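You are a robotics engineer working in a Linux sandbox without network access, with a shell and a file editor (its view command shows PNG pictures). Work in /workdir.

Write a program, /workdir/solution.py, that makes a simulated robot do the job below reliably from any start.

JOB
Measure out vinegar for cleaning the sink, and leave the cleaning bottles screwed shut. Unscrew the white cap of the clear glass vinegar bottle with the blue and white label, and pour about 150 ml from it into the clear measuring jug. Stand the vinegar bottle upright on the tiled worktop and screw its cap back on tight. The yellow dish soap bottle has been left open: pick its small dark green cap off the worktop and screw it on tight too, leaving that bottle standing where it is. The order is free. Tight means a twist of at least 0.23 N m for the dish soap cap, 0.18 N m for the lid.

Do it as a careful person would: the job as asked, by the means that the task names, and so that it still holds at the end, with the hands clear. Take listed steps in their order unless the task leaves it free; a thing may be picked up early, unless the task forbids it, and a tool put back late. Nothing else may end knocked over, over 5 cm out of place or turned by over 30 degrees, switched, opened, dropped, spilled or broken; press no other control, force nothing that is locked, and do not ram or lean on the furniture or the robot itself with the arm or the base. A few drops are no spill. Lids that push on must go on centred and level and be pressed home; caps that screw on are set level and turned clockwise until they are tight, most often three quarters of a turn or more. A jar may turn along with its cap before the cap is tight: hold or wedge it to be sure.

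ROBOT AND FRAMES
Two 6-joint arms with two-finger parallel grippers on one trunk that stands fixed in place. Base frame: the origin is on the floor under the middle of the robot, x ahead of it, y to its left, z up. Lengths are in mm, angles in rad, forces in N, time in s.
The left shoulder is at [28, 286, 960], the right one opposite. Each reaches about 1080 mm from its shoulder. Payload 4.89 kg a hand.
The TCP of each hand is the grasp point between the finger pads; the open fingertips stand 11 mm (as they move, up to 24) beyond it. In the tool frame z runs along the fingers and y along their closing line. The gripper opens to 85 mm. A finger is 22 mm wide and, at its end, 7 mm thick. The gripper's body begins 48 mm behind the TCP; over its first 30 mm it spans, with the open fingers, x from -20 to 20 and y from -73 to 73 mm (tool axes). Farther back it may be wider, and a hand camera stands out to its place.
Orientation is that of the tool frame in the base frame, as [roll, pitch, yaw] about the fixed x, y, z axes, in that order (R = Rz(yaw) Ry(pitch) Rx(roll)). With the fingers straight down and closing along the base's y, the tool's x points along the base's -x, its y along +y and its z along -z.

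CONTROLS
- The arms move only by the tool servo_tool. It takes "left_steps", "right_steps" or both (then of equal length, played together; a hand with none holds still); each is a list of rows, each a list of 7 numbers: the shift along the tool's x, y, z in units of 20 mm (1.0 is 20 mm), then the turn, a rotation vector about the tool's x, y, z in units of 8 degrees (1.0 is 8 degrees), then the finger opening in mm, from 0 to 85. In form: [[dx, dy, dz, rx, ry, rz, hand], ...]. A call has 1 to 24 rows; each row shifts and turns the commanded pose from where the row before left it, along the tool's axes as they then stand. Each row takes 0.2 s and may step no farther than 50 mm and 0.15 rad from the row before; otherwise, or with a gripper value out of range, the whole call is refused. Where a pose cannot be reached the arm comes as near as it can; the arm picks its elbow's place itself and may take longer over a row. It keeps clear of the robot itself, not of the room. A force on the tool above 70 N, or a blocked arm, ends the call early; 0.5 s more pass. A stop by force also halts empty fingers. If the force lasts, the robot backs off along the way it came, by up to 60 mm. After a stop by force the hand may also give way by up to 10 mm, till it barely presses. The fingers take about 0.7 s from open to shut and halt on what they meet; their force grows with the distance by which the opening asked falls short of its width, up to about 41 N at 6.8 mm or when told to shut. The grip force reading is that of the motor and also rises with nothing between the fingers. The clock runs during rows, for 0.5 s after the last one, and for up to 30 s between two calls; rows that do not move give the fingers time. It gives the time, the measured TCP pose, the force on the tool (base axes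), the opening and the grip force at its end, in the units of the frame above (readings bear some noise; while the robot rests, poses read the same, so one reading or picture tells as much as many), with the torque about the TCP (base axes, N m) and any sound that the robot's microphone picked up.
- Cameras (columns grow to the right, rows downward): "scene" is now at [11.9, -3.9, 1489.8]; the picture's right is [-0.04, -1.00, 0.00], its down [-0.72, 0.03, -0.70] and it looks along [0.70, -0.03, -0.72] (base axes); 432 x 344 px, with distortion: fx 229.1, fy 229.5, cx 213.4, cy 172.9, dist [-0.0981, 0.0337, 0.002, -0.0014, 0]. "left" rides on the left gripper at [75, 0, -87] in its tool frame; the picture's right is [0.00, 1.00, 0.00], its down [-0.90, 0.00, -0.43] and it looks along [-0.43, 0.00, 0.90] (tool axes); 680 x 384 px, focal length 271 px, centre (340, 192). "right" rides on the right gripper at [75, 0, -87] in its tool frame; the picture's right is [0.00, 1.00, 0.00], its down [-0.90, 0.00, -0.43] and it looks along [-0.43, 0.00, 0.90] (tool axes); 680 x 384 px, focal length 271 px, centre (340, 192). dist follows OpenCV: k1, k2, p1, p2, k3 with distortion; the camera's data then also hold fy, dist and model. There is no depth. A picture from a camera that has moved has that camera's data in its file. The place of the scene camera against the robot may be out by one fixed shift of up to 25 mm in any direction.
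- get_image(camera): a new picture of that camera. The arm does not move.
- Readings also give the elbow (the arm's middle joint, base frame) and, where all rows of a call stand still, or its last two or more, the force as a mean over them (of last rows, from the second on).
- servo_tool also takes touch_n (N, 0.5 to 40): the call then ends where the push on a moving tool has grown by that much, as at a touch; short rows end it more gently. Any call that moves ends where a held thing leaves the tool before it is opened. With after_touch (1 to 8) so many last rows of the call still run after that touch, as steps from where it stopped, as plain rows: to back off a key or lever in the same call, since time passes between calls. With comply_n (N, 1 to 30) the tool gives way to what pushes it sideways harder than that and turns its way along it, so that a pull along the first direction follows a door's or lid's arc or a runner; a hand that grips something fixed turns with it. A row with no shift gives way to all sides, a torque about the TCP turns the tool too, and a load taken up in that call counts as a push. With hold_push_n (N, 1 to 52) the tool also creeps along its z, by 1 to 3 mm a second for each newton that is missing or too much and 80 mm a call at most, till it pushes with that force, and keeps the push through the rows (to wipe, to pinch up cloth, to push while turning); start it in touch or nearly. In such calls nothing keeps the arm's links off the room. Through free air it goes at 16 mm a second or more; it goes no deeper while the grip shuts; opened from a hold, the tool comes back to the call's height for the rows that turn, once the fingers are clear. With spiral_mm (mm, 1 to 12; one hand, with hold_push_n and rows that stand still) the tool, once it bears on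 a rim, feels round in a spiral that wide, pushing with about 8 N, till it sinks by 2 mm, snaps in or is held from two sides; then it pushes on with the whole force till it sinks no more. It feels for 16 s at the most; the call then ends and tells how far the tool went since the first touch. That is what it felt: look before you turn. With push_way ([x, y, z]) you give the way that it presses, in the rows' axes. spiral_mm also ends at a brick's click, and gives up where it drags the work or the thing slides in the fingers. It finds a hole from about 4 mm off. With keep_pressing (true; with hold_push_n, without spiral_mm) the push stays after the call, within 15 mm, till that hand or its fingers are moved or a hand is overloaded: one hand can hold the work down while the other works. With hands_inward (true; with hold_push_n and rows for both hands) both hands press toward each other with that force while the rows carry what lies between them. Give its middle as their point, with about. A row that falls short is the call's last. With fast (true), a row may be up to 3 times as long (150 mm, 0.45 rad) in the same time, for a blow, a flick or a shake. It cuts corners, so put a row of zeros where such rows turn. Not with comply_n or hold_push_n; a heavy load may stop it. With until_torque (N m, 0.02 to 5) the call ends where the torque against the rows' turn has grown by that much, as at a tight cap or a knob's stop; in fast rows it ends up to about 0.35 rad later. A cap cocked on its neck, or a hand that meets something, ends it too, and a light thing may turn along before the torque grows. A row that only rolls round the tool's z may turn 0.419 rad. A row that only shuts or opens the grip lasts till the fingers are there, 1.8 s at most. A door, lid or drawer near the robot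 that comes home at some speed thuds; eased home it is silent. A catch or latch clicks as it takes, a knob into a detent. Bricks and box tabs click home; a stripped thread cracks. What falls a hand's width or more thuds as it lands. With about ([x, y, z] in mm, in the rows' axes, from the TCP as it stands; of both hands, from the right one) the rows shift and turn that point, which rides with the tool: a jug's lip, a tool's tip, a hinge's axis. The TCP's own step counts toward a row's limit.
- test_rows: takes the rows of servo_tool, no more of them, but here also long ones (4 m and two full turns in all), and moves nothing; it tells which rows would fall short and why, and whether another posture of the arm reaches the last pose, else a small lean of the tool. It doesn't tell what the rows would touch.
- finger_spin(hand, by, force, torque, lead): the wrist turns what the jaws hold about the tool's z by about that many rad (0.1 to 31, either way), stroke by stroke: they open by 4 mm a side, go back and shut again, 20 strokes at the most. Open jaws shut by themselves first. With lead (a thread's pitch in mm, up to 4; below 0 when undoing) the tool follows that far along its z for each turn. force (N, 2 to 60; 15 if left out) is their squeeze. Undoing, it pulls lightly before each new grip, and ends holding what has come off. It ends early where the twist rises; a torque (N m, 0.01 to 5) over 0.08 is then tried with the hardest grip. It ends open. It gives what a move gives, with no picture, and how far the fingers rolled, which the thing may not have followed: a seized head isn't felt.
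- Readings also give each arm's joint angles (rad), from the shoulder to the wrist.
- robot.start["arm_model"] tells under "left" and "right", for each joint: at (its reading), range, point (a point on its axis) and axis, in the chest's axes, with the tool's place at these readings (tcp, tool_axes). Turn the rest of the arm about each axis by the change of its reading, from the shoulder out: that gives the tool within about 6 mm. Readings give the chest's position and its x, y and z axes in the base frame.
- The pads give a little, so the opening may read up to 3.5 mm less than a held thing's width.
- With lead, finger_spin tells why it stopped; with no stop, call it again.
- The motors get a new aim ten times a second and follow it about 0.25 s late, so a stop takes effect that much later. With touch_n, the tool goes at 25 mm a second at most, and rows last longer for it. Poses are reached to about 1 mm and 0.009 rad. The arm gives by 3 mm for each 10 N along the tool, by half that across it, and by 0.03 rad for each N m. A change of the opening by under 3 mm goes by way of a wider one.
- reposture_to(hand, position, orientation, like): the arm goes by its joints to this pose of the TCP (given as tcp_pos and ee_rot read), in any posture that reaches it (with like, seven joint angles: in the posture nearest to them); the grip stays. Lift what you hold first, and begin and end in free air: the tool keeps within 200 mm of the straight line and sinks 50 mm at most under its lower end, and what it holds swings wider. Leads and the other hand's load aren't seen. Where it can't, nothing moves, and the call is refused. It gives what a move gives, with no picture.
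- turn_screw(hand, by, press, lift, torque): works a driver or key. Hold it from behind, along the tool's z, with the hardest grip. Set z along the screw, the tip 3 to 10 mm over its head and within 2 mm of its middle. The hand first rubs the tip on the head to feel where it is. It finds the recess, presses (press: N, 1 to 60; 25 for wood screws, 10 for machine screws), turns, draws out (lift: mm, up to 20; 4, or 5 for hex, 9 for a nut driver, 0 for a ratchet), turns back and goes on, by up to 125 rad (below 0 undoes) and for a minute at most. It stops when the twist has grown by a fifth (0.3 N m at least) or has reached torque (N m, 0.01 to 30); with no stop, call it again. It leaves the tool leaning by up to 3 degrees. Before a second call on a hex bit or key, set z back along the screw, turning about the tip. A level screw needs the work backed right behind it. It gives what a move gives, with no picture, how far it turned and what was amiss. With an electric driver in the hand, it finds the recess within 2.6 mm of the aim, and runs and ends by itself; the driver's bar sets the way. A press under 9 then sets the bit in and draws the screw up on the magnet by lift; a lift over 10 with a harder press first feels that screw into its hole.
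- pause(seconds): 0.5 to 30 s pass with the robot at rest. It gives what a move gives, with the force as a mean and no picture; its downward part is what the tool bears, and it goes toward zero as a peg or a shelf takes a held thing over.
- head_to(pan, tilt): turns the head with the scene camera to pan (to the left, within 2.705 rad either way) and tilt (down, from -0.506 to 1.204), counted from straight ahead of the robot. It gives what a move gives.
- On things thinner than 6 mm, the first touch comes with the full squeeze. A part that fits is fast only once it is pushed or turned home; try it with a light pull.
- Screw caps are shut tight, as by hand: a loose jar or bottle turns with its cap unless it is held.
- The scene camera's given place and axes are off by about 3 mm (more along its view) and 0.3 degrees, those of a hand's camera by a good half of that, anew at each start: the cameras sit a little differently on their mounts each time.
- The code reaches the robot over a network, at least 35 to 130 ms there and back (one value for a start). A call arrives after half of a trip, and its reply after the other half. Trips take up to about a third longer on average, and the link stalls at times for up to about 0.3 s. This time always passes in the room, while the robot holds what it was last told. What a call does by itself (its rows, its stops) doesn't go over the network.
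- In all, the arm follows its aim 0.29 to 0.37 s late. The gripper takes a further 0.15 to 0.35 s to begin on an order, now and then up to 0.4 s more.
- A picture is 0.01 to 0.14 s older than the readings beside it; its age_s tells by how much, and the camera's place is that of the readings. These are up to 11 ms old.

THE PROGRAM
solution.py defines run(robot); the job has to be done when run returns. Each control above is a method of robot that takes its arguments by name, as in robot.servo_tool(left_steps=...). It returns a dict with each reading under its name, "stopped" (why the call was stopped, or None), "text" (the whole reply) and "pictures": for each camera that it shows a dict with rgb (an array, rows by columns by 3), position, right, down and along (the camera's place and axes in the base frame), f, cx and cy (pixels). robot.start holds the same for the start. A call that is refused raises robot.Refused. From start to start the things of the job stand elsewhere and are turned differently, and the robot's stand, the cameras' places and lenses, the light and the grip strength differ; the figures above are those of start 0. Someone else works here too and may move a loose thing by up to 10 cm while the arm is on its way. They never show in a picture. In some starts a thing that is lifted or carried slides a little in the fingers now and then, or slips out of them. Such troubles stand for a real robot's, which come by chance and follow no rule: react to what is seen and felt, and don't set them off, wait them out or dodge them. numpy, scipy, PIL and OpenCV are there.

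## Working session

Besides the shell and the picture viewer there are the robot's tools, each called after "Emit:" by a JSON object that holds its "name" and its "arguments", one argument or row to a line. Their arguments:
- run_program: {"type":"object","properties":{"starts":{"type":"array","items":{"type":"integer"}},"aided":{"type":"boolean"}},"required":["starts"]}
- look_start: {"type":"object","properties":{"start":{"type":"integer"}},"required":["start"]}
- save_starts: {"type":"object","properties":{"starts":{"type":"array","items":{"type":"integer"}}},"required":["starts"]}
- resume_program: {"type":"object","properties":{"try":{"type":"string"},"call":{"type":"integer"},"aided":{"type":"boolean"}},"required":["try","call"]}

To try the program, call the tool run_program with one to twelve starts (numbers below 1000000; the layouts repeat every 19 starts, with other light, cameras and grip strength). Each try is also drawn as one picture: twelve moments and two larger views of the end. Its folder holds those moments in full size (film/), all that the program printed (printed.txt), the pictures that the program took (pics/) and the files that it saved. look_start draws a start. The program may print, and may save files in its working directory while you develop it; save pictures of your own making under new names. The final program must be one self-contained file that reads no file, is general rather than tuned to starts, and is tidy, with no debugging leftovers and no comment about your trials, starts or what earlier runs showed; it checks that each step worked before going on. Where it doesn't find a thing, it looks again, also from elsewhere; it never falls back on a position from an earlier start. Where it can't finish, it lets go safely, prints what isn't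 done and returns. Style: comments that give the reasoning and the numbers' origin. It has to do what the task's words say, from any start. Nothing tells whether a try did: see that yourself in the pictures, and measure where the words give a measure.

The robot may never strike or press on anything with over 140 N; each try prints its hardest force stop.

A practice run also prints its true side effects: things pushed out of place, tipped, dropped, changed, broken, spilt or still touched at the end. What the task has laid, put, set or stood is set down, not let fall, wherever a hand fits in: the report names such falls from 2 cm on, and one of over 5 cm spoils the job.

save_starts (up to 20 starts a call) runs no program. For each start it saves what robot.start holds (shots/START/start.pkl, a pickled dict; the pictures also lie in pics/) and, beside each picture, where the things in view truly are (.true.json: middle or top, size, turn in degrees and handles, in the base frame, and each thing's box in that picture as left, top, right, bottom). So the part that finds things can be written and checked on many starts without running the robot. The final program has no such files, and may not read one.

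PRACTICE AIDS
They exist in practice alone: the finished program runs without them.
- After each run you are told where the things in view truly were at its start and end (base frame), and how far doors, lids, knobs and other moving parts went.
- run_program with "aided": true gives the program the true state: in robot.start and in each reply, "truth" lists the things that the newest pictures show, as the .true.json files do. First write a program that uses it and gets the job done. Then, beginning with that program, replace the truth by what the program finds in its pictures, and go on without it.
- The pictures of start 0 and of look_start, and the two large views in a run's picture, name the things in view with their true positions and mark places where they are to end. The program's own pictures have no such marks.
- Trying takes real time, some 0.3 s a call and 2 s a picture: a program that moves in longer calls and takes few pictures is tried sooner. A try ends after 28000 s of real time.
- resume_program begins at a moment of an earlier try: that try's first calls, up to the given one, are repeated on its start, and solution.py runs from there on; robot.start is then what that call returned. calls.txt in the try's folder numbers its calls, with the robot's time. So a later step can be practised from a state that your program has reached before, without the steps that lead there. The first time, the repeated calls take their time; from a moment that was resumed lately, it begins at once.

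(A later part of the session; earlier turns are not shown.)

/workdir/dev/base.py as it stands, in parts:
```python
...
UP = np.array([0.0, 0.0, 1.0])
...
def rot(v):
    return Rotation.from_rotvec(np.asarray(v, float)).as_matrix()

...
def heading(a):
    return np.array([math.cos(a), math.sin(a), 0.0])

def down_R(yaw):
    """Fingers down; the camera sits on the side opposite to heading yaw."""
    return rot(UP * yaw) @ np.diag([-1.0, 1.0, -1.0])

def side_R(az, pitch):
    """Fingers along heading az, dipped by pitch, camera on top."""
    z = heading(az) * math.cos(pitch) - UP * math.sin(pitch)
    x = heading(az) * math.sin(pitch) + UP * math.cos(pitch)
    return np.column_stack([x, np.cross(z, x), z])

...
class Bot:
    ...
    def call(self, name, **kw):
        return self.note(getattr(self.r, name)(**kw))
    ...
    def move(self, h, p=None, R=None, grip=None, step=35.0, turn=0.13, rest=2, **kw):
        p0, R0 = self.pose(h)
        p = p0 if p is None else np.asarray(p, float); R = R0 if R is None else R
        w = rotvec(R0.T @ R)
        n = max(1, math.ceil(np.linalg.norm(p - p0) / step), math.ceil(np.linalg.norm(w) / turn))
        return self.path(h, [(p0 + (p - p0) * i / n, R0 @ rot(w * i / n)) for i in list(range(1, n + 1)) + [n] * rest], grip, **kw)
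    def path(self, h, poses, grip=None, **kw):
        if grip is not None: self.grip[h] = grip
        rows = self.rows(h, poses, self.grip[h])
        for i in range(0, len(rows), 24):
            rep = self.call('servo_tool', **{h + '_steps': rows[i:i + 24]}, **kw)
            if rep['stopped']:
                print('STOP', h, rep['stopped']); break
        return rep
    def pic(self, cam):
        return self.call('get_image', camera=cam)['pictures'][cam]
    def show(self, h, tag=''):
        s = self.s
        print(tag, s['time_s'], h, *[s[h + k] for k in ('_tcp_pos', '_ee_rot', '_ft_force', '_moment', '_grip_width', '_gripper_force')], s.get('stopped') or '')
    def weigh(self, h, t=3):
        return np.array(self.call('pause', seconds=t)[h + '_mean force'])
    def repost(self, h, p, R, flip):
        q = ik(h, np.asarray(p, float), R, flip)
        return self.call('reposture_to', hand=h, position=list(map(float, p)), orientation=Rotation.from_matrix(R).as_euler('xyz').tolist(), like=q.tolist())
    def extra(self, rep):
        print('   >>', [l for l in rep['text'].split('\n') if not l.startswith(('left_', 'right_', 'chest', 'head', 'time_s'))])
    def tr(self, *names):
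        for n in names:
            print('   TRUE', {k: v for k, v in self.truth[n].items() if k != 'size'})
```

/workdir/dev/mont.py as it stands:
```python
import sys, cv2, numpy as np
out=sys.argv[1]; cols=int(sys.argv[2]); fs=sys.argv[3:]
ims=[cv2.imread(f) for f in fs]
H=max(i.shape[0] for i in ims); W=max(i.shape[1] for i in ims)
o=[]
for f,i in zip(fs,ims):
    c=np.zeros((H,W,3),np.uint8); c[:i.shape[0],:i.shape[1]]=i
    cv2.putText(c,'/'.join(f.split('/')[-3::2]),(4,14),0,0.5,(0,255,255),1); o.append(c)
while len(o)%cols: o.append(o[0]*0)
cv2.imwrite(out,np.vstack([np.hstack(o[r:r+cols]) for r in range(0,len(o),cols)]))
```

View /workdir/pics/m.png

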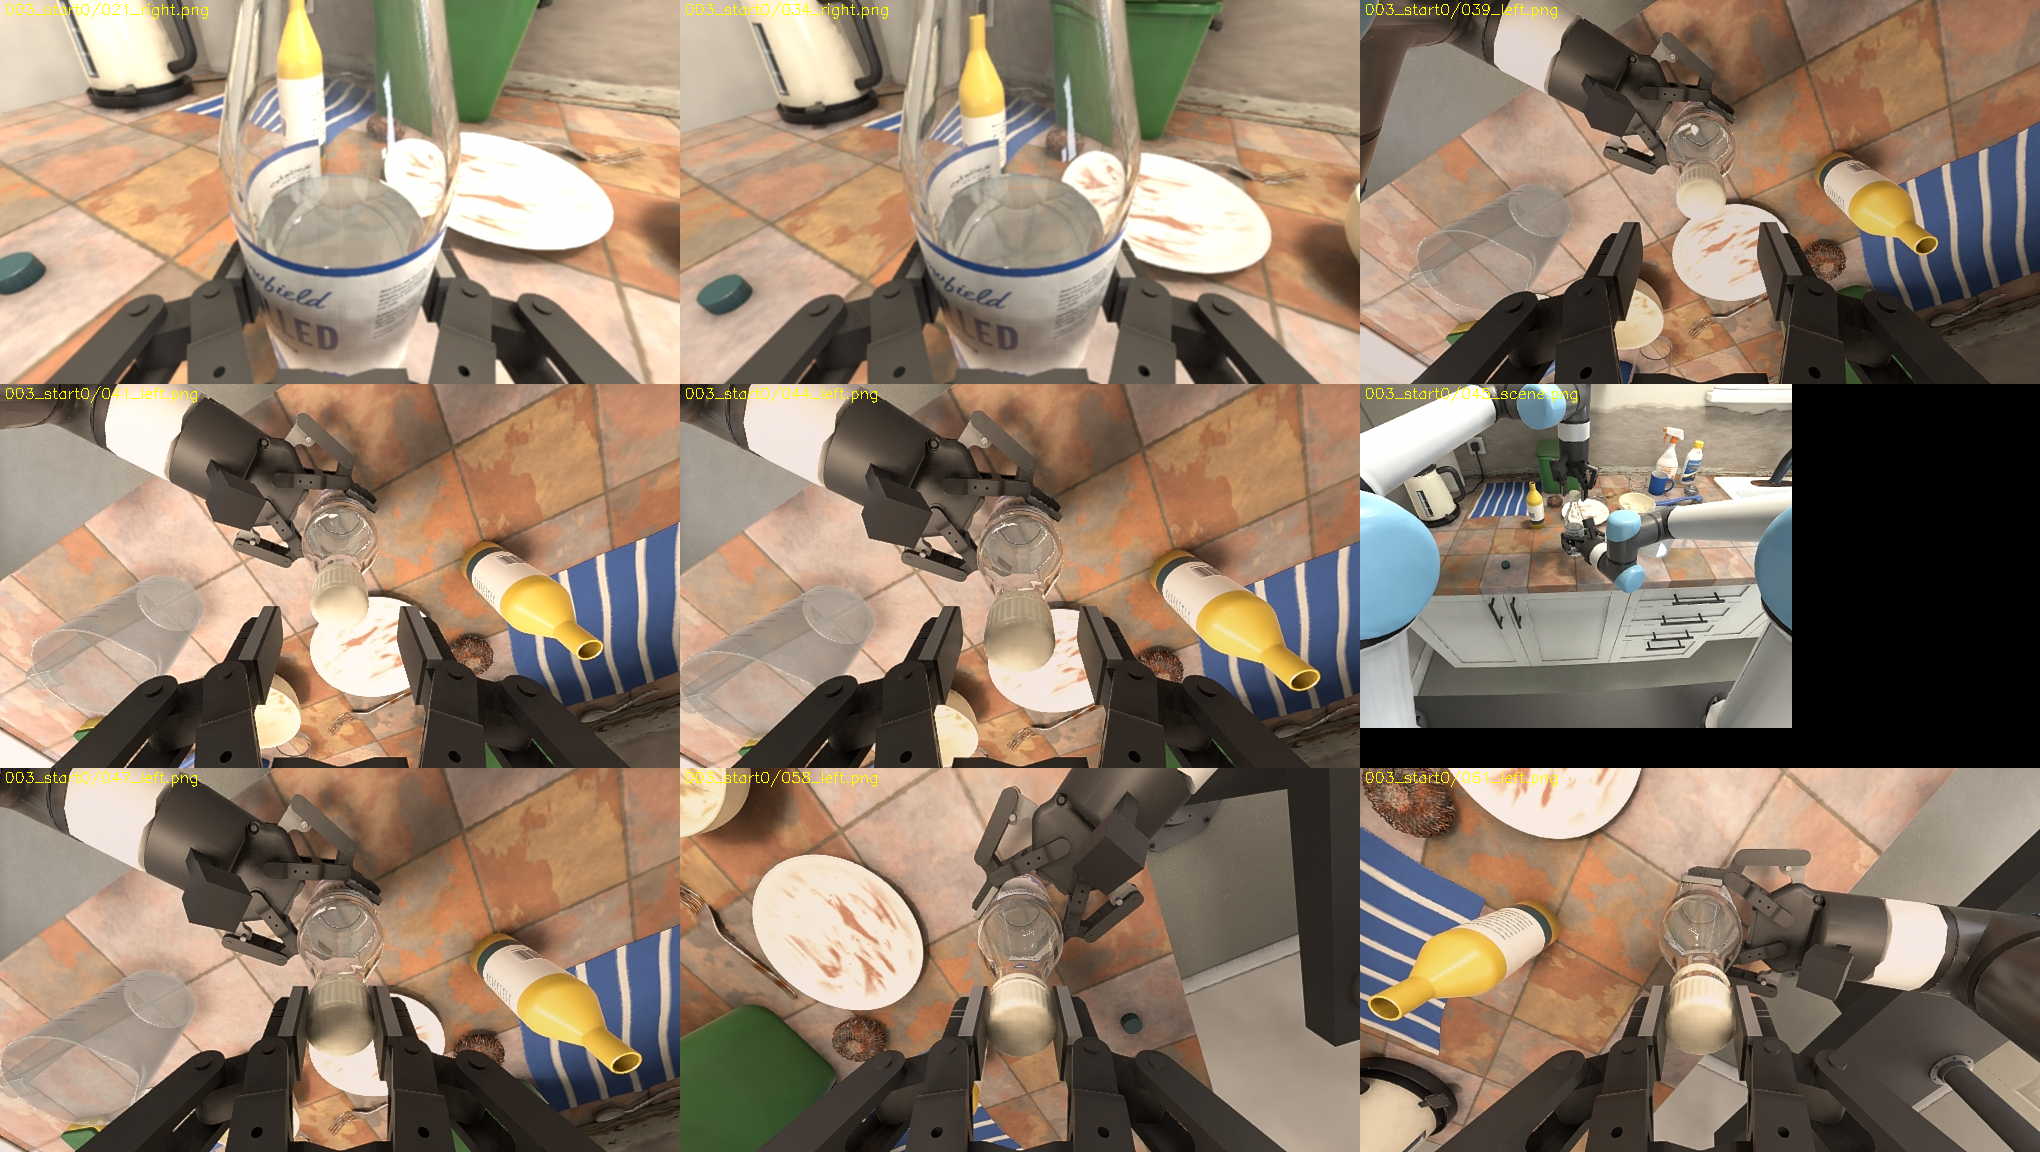

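```bash
cd /workdir/dev && cat > vt.py <<'EOF'
import json, numpy as np, cv2, glob, math
def load(f):
    d=json.load(open(f.replace('.png','.json')))
    for k in ('position','right','down','along'): d[k]=np.array(d[k],float)
    if 'dist' in d: d['dist']=np.array(d['dist'],float)
    d['rgb']=cv2.imread(f)[:,:,::-1].copy(); d['file']=f
    return d
def proj(c,P):
    d=np.asarray(P,float)-c['position']; z=d@c['along']; x=d@c['right']/z; y=d@c['down']/z
    if 'dist' in c:
        k1,k2,p1,p2,k3=c['dist']; r2=x*x+y*y; g=1+r2*(k1+r2*(k2+r2*k3))
        x,y=x*g+2*p1*x*y+p2*(r2+2*x*x), y*g+p1*(r2+2*y*y)+2*p2*x*y
    return np.stack([c['cx']+c['f']*x,c['cy']+c.get('fy',c['f'])*y],-1)
def rect(c,xy,w=60,h=(-20,260),s=3):
    """picture on the vertical plane through xy that faces the camera, with a 10 mm grid of ticks"""
    d=np.array([*xy,0])-c['position']; d[2]=0; d/=np.linalg.norm(d); r=np.array([d[1],-d[0],0])
    U,Z=np.meshgrid(np.arange(-w,w,1/s),np.arange(h[1],h[0],-1/s))
    P=np.array([*xy,903.])+U[...,None]*r+Z[...,None]*[0,0,1]
    uv=proj(c,P).astype(np.float32)-0.5
    im=cv2.remap(c['rgb'],uv[...,0],uv[...,1],cv2.INTER_CUBIC)[:,:,::-1].copy()
    for z in range(0,h[1],10):
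        y=int((h[1]-z)*s)
        for u in range(-w,w,10): cv2.circle(im,(int((u+w)*s),y),1,(0,0,255) if u else (255,0,0),-1)
        if z%20==0: cv2.putText(im,str(z),(0,y+4),0,0.4,(0,255,0),1)
    return im
def circ(c,xy,z,r,n=60):
    a=np.linspace(0,2*np.pi,n,endpoint=False)
    return proj(c,np.stack([xy[0]+r*np.cos(a),xy[1]+r*np.sin(a),a*0+z],-1))
def crop(c,pts,s=4,pad=25,draw=True):
    lo=np.maximum(pts.min(0).astype(int)-pad,0); hi=pts.max(0).astype(int)+pad
    im=cv2.resize(c['rgb'][lo[1]:hi[1],lo[0]:hi[0],::-1],None,fx=s,fy=s,interpolation=cv2.INTER_CUBIC)
    if draw:
        for p in pts: cv2.circle(im,tuple(np.round((p-lo)*s-0.5).astype(int)),1,(0,0,255),-1)
    return im
def hcat(ims):
    H=max(i.shape[0] for i in ims)
    return np.hstack([np.pad(i,((0,H-i.shape[0]),(0,4),(0,0))) for i in ims])
def vcat(ims):
    W=max(i.shape[1] for i in ims)
    return np.vstack([np.pad(i,((0,4),(0,W-i.shape[1]),(0,0))) for i in ims])
def grid(ims,n): return vcat([hcat(ims[i:i+n]) for i in range(0,len(ims),n)])
EOF
python3 -c "
from vt import *
R='../runs/002_start0/pics/'; R3='../runs/003_start0/pics/'
ims=[rect(load(R+'031_right.png'),(594,-32),50), rect(load(R+'027_left.png'),(751,108),50),rect(load(R3+'044_left.png'),(751,108),50)]
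c=load(R3+'039_left.png'); j=np.array([591,-341])-14.5*np.array([-.259,-.966])
ims.append(crop(c,np.vstack([circ(c,j,1048,60),circ(c,j,903,45)])))
cv2.imwrite('../pics/m.png',hcat(ims))
"; tail -3 ../runs/003_start0/calls.txt
```

```text
45 90.1 s get_image
46 109.0 s finger_spin
47 109.2 s get_image
```

View /workdir/pics/m.png

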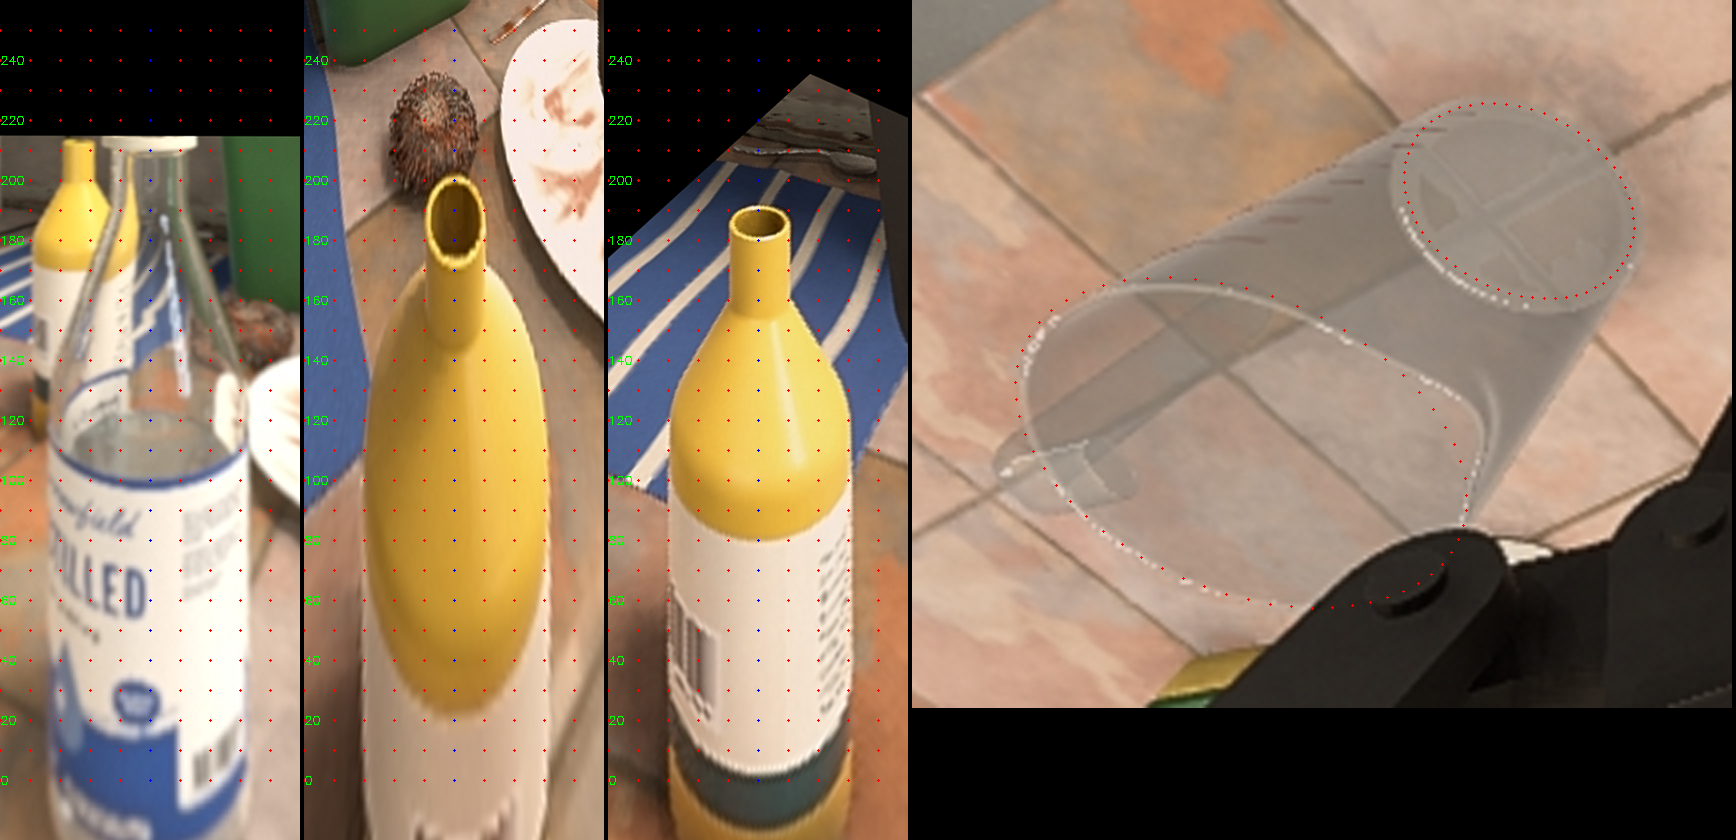

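```bash
cd /workdir/dev && cat > e3.py <<'EOF'

def run(robot):
    b = Bot(robot)
    p, R = b.pose('left')
    b.move('left', p + 45 * UP, step=10); b.pic('left')
    b.move('left', [500, 230, 1250])
    p, R = b.pose('right')
    m = R.T @ (np.array([594, -32, 1136.]) - p)
    j = np.array([591, -341, 0]) - 14.5 * np.array([-.259, -.966, 0])
    b.move('right', p + 120 * UP, step=20)
    az = 0.5
    def pose(deg):
        t = math.radians(deg)
        Rt = rot(heading(az) * t) @ side_R(az, 0.2)
        mouth = j + heading(az + math.pi / 2) * (20 + 130 * max(0, math.cos(t)) ** 2) + UP * (1090 + 200 * max(0, math.cos(t)))
        return mouth - Rt @ m, Rt
    b.move('right', *pose(0), step=20); b.show('right')
    w0 = b.weigh('right', 20); print('w0', w0)
    b.path('right', [pose(d) for d in range(4, 69, 4)]); print(68, b.weigh('right', 20) - w0); b.pic('right'); b.pic('scene')
    for d in range(70, 112, 2):
        b.extra(b.path('right', [pose(d - 1), pose(d)]))
        w = b.weigh('right', 3) - w0; w2 = b.weigh('right', 10) - w0
        print(d, w[2], w2[2]); b.show('right')
        if d % 6 == 0: b.pic('right'); b.tr('vinegar bottle', 'measuring jug')
        if w2[2] > 1.4: break
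    b.pic('right'); b.pic('scene')
    b.path('right', [pose(d) for d in range(d, -1, -4)]); print('end', b.weigh('right', 20) - w0)
    b.pic('right'); b.pic('scene'); b.tr('vinegar bottle', 'measuring jug')
EOF
cat base.py e3.py > ../solution.py
```

```text
(no output)
```

Emit:
{"name": "resume_program", "arguments": {
  "try": "003_start0",
  "call": 47,
  "aided": true
}}

```text
start 0: the program ran to its end; ended at 379 s after 56 calls; force stops 0; side effects: vinegar is still touched; vinegar/cap is still touched; picture: runs/004_start0/film.png
truly, at the start (base frame, mm): vinegar bottle middle [594.0, -32.0, 1019.0], turned -110.0 degrees; measuring jug middle [591.0, -341.0, 975.0], turned -105.0 degrees; tiled worktop top [820.0, -30.0, 903.0], turned -90.0 degrees; dish soap bottle middle [751.0, 108.0, 996.0], turned 129.0 degrees; lid middle [594.0, -32.0, 1130.0], turned -110.0 degrees; dish soap cap middle [530.0, 200.0, 911.0], turned -90.0 degrees
truly, at the end (base frame, mm): vinegar bottle middle [523.0, -196.0, 1174.0], turned -109.0 degrees; measuring jug middle [591.0, -341.0, 975.0], turned -105.0 degrees; tiled worktop top [820.0, -30.0, 903.0], turned -90.0 degrees; dish soap bottle middle [751.0, 108.0, 996.0], turned 129.0 degrees; lid middle [503.0, 229.0, 1237.0], turned -137.0 degrees; dish soap cap middle [530.0, 200.0, 911.0], turned -90.0 degrees; cereal bowl middle [800.0, -300.0, 937.0], turned -90.0 degrees; side plate middle [810.0, -90.0, 913.0], turned -90.0 degrees
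handles': [[571.0, -419.0, 983.0]]}
   >> ["right joints allow a turn about the tool's z of: [1.571, -4.363]"]
80 -0.010000000000000675 0.019999999999999574
 258.7 right [512.0, -174.7, 1097.4] [-1.602, -0.173, -0.867] [0.2, 1.3, -6.8] [0.03, -0.04, -0.01] 63.7 40.7 
   >> ["right joints allow a turn about the tool's z of: [1.571, -4.363]"]
82 0.019999999999999574 -0.03000000000000025
 274.2 right [512.2, -175.7, 1095.7] [-1.604, -0.132, -0.867] [-0.8, -0.7, -6.0] [0.03, -0.01, -0.03] 63.7 40.3 
   >> ["right joints allow a turn about the tool's z of: [1.571, -4.363]"]
84 -0.07000000000000028 -0.10000000000000053
 289.8 right [512.9, -174.8, 1093.6] [-1.59, -0.105, -0.869] [0.0, 1.7, -6.9] [0.06, -0.01, 0.0] 63.7 40.4 
   TRUE {'name': 'vinegar bottle', 'centre': [529.0, -206.0, 1098.0], 'yaw': -145.0, 'tilt': 84, 'foot_top_z': [1039.0, 1156.0]}
   TRUE {'name': 'measuring jug', 'centre': [591.0, -341.0, 975.0], 'yaw': -105.0, 'tilt': 0, 'foot_top_z': [903.0, 1048.0], 'handles': [[571.0, -419.0, 983.0]]}
   >> ["right joints allow a turn about the tool's z of: [1.571, -4.538]"]
86 0.1200000000000001 0.2699999999999996
 305.4 right [512.8, -174.8, 1092.5] [-1.583, -0.07, -0.876] [0.8, -0.4, -6.5] [0.04, 0.02, 0.02] 63.7 40.0 
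   >> ["right joints allow a turn about the tool's z of: [1.396, -4.538]"]
88 0.7299999999999995 0.9899999999999993
 320.9 right [512.5, -176.2, 1090.8] [-1.573, -0.028, -0.869] [-0.4, 1.0, -5.7] [0.01, -0.02, -0.01] 63.7 39.2 
   >> ["right joints allow a turn about the tool's z of: [1.396, -4.538]"]
90 1.08 1.3599999999999994
 336.4 right [513.6, -176.5, 1089.6] [-1.569, -0.006, -0.869] [0.0, 1.0, -5.2] [0.02, 0.02, -0.01] 63.7 40.0 
   TRUE {'name': 'vinegar bottle', 'centre': [530.0, -208.0, 1090.0], 'yaw': -151.0, 'tilt': 90, 'foot_top_z': [1043.0, 1137.0]}
   TRUE {'name': 'measuring jug', 'centre': [591.0, -341.0, 975.0], 'yaw': -105.0, 'tilt': 0, 'foot_top_z': [903.0, 1048.0], 'handles': [[571.0, -419.0, 983.0]]}
   >> ["right joints allow a turn about the tool's z of: [1.396, -4.538]"]
92 1.5199999999999996 1.83
 352.0 right [512.7, -174.9, 1095.0] [-1.569, 0.038, -0.871] [1.0, -0.2, -4.9] [0.08, -0.02, -0.02] 63.7 39.7 
end [0.01 0.03 1.87]
   TRUE {'name': 'vinegar bottle', 'centre': [523.0, -196.0, 1174.0], 'yaw': -109.0, 'tilt': 0, 'foot_top_z': [1057.0, 1291.0]}
   TRUE {'name': 'measuring jug', 'centre': [591.0, -341.0, 975.0], 'yaw': -105.0, 'tilt': 0, 'foot_top_z': [903.0, 1048.0], 'handles': [[571.0, -419.0, 983.0]]}
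```

```bash
cd /workdir; grep -E '^(w0|[0-9]+ )' runs/004_start0/printed.txt | cut -c1-100; python3 dev/mont.py pics/m.png 3 $(ls runs/004_start0/pics/*.png | tail -n 6)
```

```text
w0 [ 0.01 -0.01 -6.47]
68 [0.   0.05 0.05]
70 -0.010000000000000675 0.05999999999999961
72 -0.15000000000000036 0.04999999999999982
74 0.02999999999999936 0.09999999999999964
76 0.08000000000000007 0.0
78 0.0 -0.04999999999999982
80 -0.010000000000000675 0.019999999999999574
82 0.019999999999999574 -0.03000000000000025
84 -0.07000000000000028 -0.10000000000000053
86 0.1200000000000001 0.2699999999999996
88 0.7299999999999995 0.9899999999999993
90 1.08 1.3599999999999994
92 1.5199999999999996 1.83
```

View /workdir/pics/m.png

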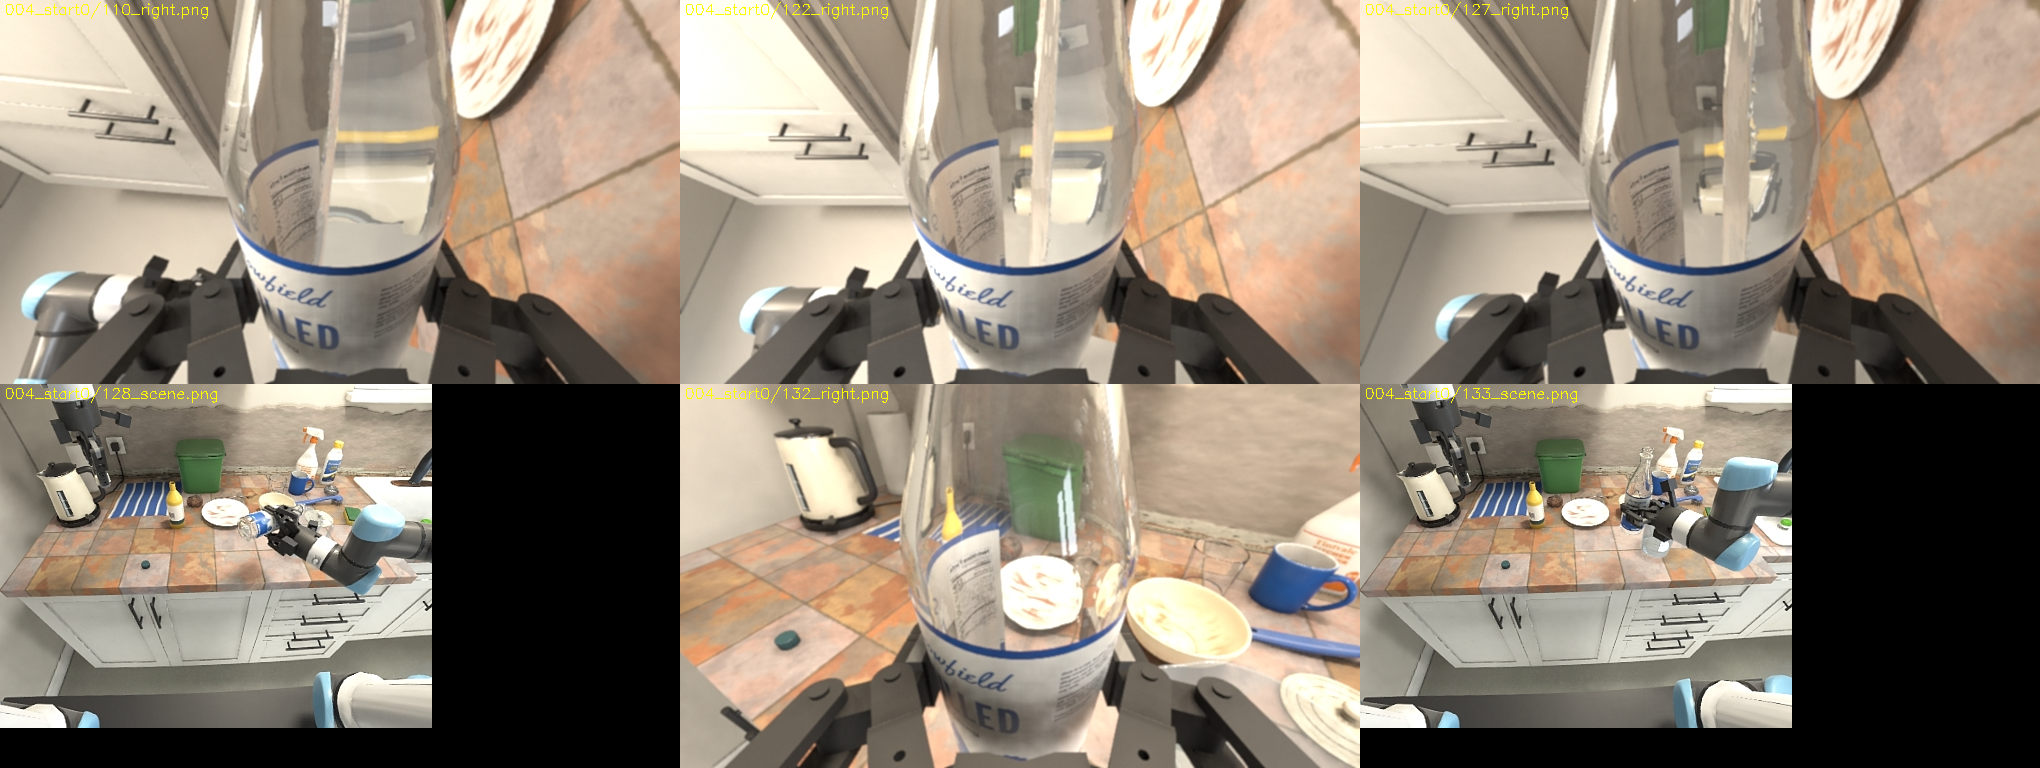

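```bash
cd /workdir/dev && tail -1 ../runs/004_start0/calls.txt && cat > e4.py <<'EOF'

def run(robot):
    b = Bot(robot)
    R = side_R(0.5, 0.2)
    v = np.array([560, -100, 984.])
    b.move('right', v + 150 * UP, R); b.move('right', v + 15 * UP, R, step=20)
    b.move('right', v - 8 * UP, step=2, touch_n=8); b.show('right'); print(b.weigh('right'))
    b.move('left', [v[0], v[1], 1230], down_R(-0.5)); b.pic('left'); b.tr('vinegar bottle', 'lid'); b.show('left')
    off = b.pose('left')[0] - np.array(b.truth['lid']['centre'])
    c = np.array(b.truth['vinegar bottle']['centre']); c[2] = 1130
    b.move('left', c + off + 45 * UP); b.pic('left')
    b.move('left', c + off + 20 * UP); b.pic('left'); b.show('left'); b.tr('vinegar bottle', 'lid')
    b.extra(b.move('left', c + off - 2 * UP, step=2, touch_n=4)); b.show('left'); print(b.weigh('left', 1)); b.pic('left'); b.tr('lid')
    for i in range(4):
        p, R = b.pose('left')
        b.extra(b.move('left', p - UP * 0.2, rot(UP * -0.4) @ R, turn=0.1, rest=0)); b.show('left')
    b.pic('left'); b.tr('lid')
    b.extra(b.call('finger_spin', hand='left', by=15, force=30, lead=3, torque=0.3)); b.show('left'); b.show('right')
    b.pic('left'); b.tr('vinegar bottle', 'lid')
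    b.move('left', grip=0, rest=0)
    for i in range(8):
        rep = b.call('servo_tool', left_steps=[[0, 0, 0, 0, 0, 0.1, 0]]); b.extra(rep); b.show('left'); b.show('right')
        if abs(rep['left_moment'][2]) > 0.4: break
    b.pic('left'); b.tr('vinegar bottle', 'lid')
    b.move('left', grip=60, rest=0); b.move('left', b.pose('left')[0] + 60 * UP)
    b.move('right', grip=85, rest=0); p, R = b.pose('right'); b.move('right', p - 100 * R[:, 2]); b.move('right', p - 150 * R[:, 2] + 200 * UP)
    c = np.array([530, 200, 911.])
    b.move('left', c + 290 * UP, down_R(-0.5)); b.move('left', c + 100 * UP); b.pic('left');  b.move('left', c + 50 * UP); b.pic('left')
    b.move('left', c + 18 * UP, step=5); b.pic('left'); b.move('left', grip=0, rest=0); b.show('left'); b.pic('left')
    b.move('left', c + 280 * UP); b.pic('left'); b.show('left'); b.tr('dish soap cap')
EOF
cat base.py e4.py > ../solution.py
```

```text
103 378.8 s get_image
```

Emit:
{"name": "resume_program", "arguments": {
  "try": "004_start0",
  "call": 103,
  "aided": true
}}

```text
start 0: the program ran to its end; ended at 475 s after 41 calls; force stops 0; side effects: dish soap/cap is still touched; picture: runs/005_start0/film.png
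truly, at the start (base frame, mm): vinegar bottle middle [594.0, -32.0, 1019.0], turned -110.0 degrees; measuring jug middle [591.0, -341.0, 975.0], turned -105.0 degrees; tiled worktop top [820.0, -30.0, 903.0], turned -90.0 degrees; dish soap bottle middle [751.0, 108.0, 996.0], turned 129.0 degrees; lid middle [594.0, -32.0, 1130.0], turned -110.0 degrees; dish soap cap middle [530.0, 200.0, 911.0], turned -90.0 degrees
truly, at the end (base frame, mm): vinegar bottle middle [558.0, -100.0, 1019.0], turned -108.0 degrees; measuring jug middle [591.0, -341.0, 975.0], turned -105.0 degrees; tiled worktop top [820.0, -30.0, 903.0], turned -90.0 degrees; dish soap bottle middle [751.0, 108.0, 996.0], turned 129.0 degrees; dish soap cap middle [530.0, 201.0, 1173.0], turned -90.0 degrees; lid middle [558.0, -100.0, 1130.0], turned 10.0 degrees; kettle switch middle [772.0, 462.0, 941.0], turned to 0.0 degrees (shut 0.0, open 14.0)
truly, parts that move: kettle switch turns from 0 (shut) to 14 (open) degrees: 0 at the start, 0 to 0 on the way, 0 at the end

 406.8 left [562.7, -102.2, 1156.9] [-3.138, 0.004, 1.443] [-1.1, -0.8, 2.3] [0.0, 0.11, 0.02] 30.8 40.9 
   >> ["left joints allow a turn about the tool's z of: [1.571, -4.538]"]
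 408.3 left [561.3, -101.6, 1156.7] [-3.138, -0.002, 1.04] [-0.3, -1.6, 3.2] [0.02, 0.06, 0.01] 30.8 40.7 
   TRUE {'name': 'lid', 'centre': [562.0, -101.0, 1145.0], 'yaw': -20.0, 'tilt': 0, 'foot_top_z': [1136.0, 1154.0]}
   >> ['fingers rolled: 4.992', 'strokes: 3', 'stopped: the twist at the wrist rose to the torque asked for']
 445.4 left [559.9, -99.9, 1154.5] [-3.13, 0.009, 1.134] [-0.4, 0.5, 0.3] [0.02, 0.01, 0.01] 46.0 0.1 the twist at the wrist rose to the torque asked for
 445.4 right [559.8, -99.7, 984.3] [3.14, -1.374, 0.501] [-0.1, -0.1, -4.3] [-0.02, 0.0, 0.01] 63.4 39.0 the twist at the wrist rose to the torque asked for
   TRUE {'name': 'vinegar bottle', 'centre': [559.0, -100.0, 1020.0], 'yaw': -108.0, 'tilt': 0, 'foot_top_z': [903.0, 1136.0]}
   TRUE {'name': 'lid', 'centre': [559.0, -100.0, 1131.0], 'yaw': 10.0, 'tilt': 0, 'foot_top_z': [1122.0, 1140.0]}
   >> ["left joints allow a turn about the tool's z of: [1.571, -4.363]"]
 447.8 left [560.0, -99.8, 1154.7] [-3.128, 0.009, 1.126] [-1.2, 0.2, 0.0] [0.04, 0.03, 0.04] 31.6 40.9 
 447.8 right [559.9, -99.9, 984.2] [-3.14, -1.372, 0.494] [0.7, 0.0, -5.2] [0.12, 0.04, 0.01] 63.4 38.8 
   >> ["left joints allow a turn about the tool's z of: [1.571, -4.363]"]
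 448.8 left [560.1, -99.8, 1154.7] [-3.125, 0.009, 1.115] [-0.5, 0.0, 0.4] [-0.02, 0.03, 0.22] 31.6 40.5 
 448.8 right [560.0, -99.9, 984.2] [3.14, -1.372, 0.492] [0.9, -0.3, -6.0] [-0.03, 0.07, -0.2] 63.4 39.0 
   >> ["left joints allow a turn about the tool's z of: [1.571, -4.363]"]
 449.7 left [559.6, -99.7, 1154.7] [-3.126, 0.009, 1.106] [-0.7, 0.6, -0.1] [0.02, 0.18, 0.43] 31.6 40.4 
 449.7 right [560.0, -99.9, 984.2] [3.131, -1.373, 0.496] [-0.1, 0.4, -5.2] [-0.03, -0.05, -0.44] 63.4 38.8 
   TRUE {'name': 'vinegar bottle', 'centre': [559.0, -100.0, 1020.0], 'yaw': -109.0, 'tilt': 0, 'foot_top_z': [903.0, 1136.0]}
   TRUE {'name': 'lid', 'centre': [559.0, -100.0, 1131.0], 'yaw': 9.0, 'tilt': 0, 'foot_top_z': [1122.0, 1140.0]}
 471.5 left [530.8, 199.1, 929.6] [-3.139, -0.002, 2.64] [-0.9, 0.1, -0.1] [0.0, 0.02, 0.02] 26.7 41.3 
 474.4 left [530.3, 200.9, 1191.8] [-3.137, -0.002, 2.64] [0.5, -0.6, 0.3] [0.0, -0.01, 0.0] 26.7 41.0 
   TRUE {'name': 'dish soap cap', 'centre': [530.0, 201.0, 1173.0], 'yaw': -90.0, 'tilt': 0, 'foot_top_z': [1165.0, 1181.0]}
```

```bash
cd /workdir; cat runs/005_start0/printed.txt | sed -e "s/\"left joints allow[^\"]*\"//" | grep -v '>> \[\]' | cut -c1-200 | head -50; python3 dev/mont.py pics/m.png 3 $(ls runs/005_start0/pics/*left.png | tail -n 12)
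```

```text
STOP right stopped in row 11 (right hand): the force on the tool changed by as much as was asked; the commanded pose now lies on the row's line, as far along as the tool got
 386.1 right [559.6, -99.8, 984.1] [3.138, -1.372, 0.502] [0.3, 0.6, -3.7] [-0.01, -0.07, 0.0] 63.4 40.0 stopped in row 11 (right hand): the force on the tool changed by as much as was asked; the comm
[ 0.06  0.08 -4.68]
   TRUE {'name': 'vinegar bottle', 'centre': [559.0, -100.0, 1020.0], 'yaw': -109.0, 'tilt': 0, 'foot_top_z': [903.0, 1137.0]}
   TRUE {'name': 'lid', 'centre': [560.0, -100.0, 1220.0], 'yaw': 72.0, 'tilt': 0, 'foot_top_z': [1210.0, 1229.0]}
 395.1 left [560.6, -100.3, 1230.8] [3.141, 0.002, 2.646] [-0.5, 0.1, 0.3] [-0.02, 0.03, 0.04] 30.8 41.0 
 398.4 left [561.2, -100.5, 1162.7] [3.14, 0.002, 2.646] [-0.2, 0.1, -0.7] [-0.02, 0.01, 0.0] 30.8 40.6 
   TRUE {'name': 'vinegar bottle', 'centre': [559.0, -100.0, 1020.0], 'yaw': -109.0, 'tilt': 0, 'foot_top_z': [903.0, 1137.0]}
   TRUE {'name': 'lid', 'centre': [561.0, -100.0, 1151.0], 'yaw': 72.0, 'tilt': 0, 'foot_top_z': [1142.0, 1160.0]}
STOP left stopped in row 5 (left hand): the force on the tool changed by as much as was asked; the commanded pose now lies on the row's line, as far along as the tool got
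   >> [, "stopped in row 5 (left hand): the force on the tool changed by as much as was asked; the commanded pose now lies on the row's line, as far along as the tool got"]
 400.3 left [561.7, -101.6, 1156.7] [3.141, 0.002, 2.646] [0.0, 0.9, 1.1] [0.02, 0.04, 0.0] 30.8 41.0 stopped in row 5 (left hand): the force on the tool changed by as much as was asked; the commanded
[-0.08 -0.09  0.69]
   TRUE {'name': 'lid', 'centre': [562.0, -101.0, 1145.0], 'yaw': 72.0, 'tilt': 0, 'foot_top_z': [1136.0, 1154.0]}
 403.6 left [562.8, -102.2, 1156.7] [-3.14, 0.002, 2.244] [-0.2, -0.2, 3.1] [0.0, 0.01, 0.01] 30.8 41.1 
 405.2 left [562.2, -101.6, 1156.6] [-3.137, 0.005, 1.847] [-0.3, -0.7, 0.2] [0.0, 0.0, 0.02] 30.8 40.9 
 406.8 left [562.7, -102.2, 1156.9] [-3.138, 0.004, 1.443] [-1.1, -0.8, 2.3] [0.0, 0.11, 0.02] 30.8 40.9 
 408.3 left [561.3, -101.6, 1156.7] [-3.138, -0.002, 1.04] [-0.3, -1.6, 3.2] [0.02, 0.06, 0.01] 30.8 40.7 
   TRUE {'name': 'lid', 'centre': [562.0, -101.0, 1145.0], 'yaw': -20.0, 'tilt': 0, 'foot_top_z': [1136.0, 1154.0]}
   >> ['fingers rolled: 4.992', 'strokes: 3', 'stopped: the twist at the wrist rose to the torque asked for']
 445.4 left [559.9, -99.9, 1154.5] [-3.13, 0.009, 1.134] [-0.4, 0.5, 0.3] [0.02, 0.01, 0.01] 46.0 0.1 the twist at the wrist rose to the torque asked for
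 445.4 right [559.8, -99.7, 984.3] [3.14, -1.374, 0.501] [-0.1, -0.1, -4.3] [-0.02, 0.0, 0.01] 63.4 39.0 the twist at the wrist rose to the torque asked for
   TRUE {'name': 'vinegar bottle', 'centre': [559.0, -100.0, 1020.0], 'yaw': -108.0, 'tilt': 0, 'foot_top_z': [903.0, 1136.0]}
   TRUE {'name': 'lid', 'centre': [559.0, -100.0, 1131.0], 'yaw': 10.0, 'tilt': 0, 'foot_top_z': [1122.0, 1140.0]}
 447.8 left [560.0, -99.8, 1154.7] [-3.128, 0.009, 1.126] [-1.2, 0.2, 0.0] [0.04, 0.03, 0.04] 31.6 40.9 
 447.8 right [559.9, -99.9, 984.2] [-3.14, -1.372, 0.494] [0.7, 0.0, -5.2] [0.12, 0.04, 0.01] 63.4 38.8 
 448.8 left [560.1, -99.8, 1154.7] [-3.125, 0.009, 1.115] [-0.5, 0.0, 0.4] [-0.02, 0.03, 0.22] 31.6 40.5 
 448.8 right [560.0, -99.9, 984.2] [3.14, -1.372, 0.492] [0.9, -0.3, -6.0] [-0.03, 0.07, -0.2] 63.4 39.0 
 449.7 left [559.6, -99.7, 1154.7] [-3.126, 0.009, 1.106] [-0.7, 0.6, -0.1] [0.02, 0.18, 0.43] 31.6 40.4 
 449.7 right [560.0, -99.9, 984.2] [3.131, -1.373, 0.496] [-0.1, 0.4, -5.2] [-0.03, -0.05, -0.44] 63.4 38.8 
   TRUE {'name': 'vinegar bottle', 'centre': [559.0, -100.0, 1020.0], 'yaw': -109.0, 'tilt': 0, 'foot_top_z': [903.0, 1136.0]}
   TRUE {'name': 'lid', 'centre': [559.0, -100.0, 1131.0], 'yaw': 9.0, 'tilt': 0, 'foot_top_z': [1122.0, 1140.0]}
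 471.5 left [530.8, 199.1, 929.6] [-3.139, -0.002, 2.64] [-0.9, 0.1, -0.1] [0.0, 0.02, 0.02] 26.7 41.3 
 474.4 left [530.3, 200.9, 1191.8] [-3.137, -0.002, 2.64] [0.5, -0.6, 0.3] [0.0, -0.01, 0.0] 26.7 41.0 
   TRUE {'name': 'dish soap cap', 'centre': [530.0, 201.0, 1173.0], 'yaw': -90.0, 'tilt': 0, 'foot_top_z': [1165.0, 1181.0]}
```

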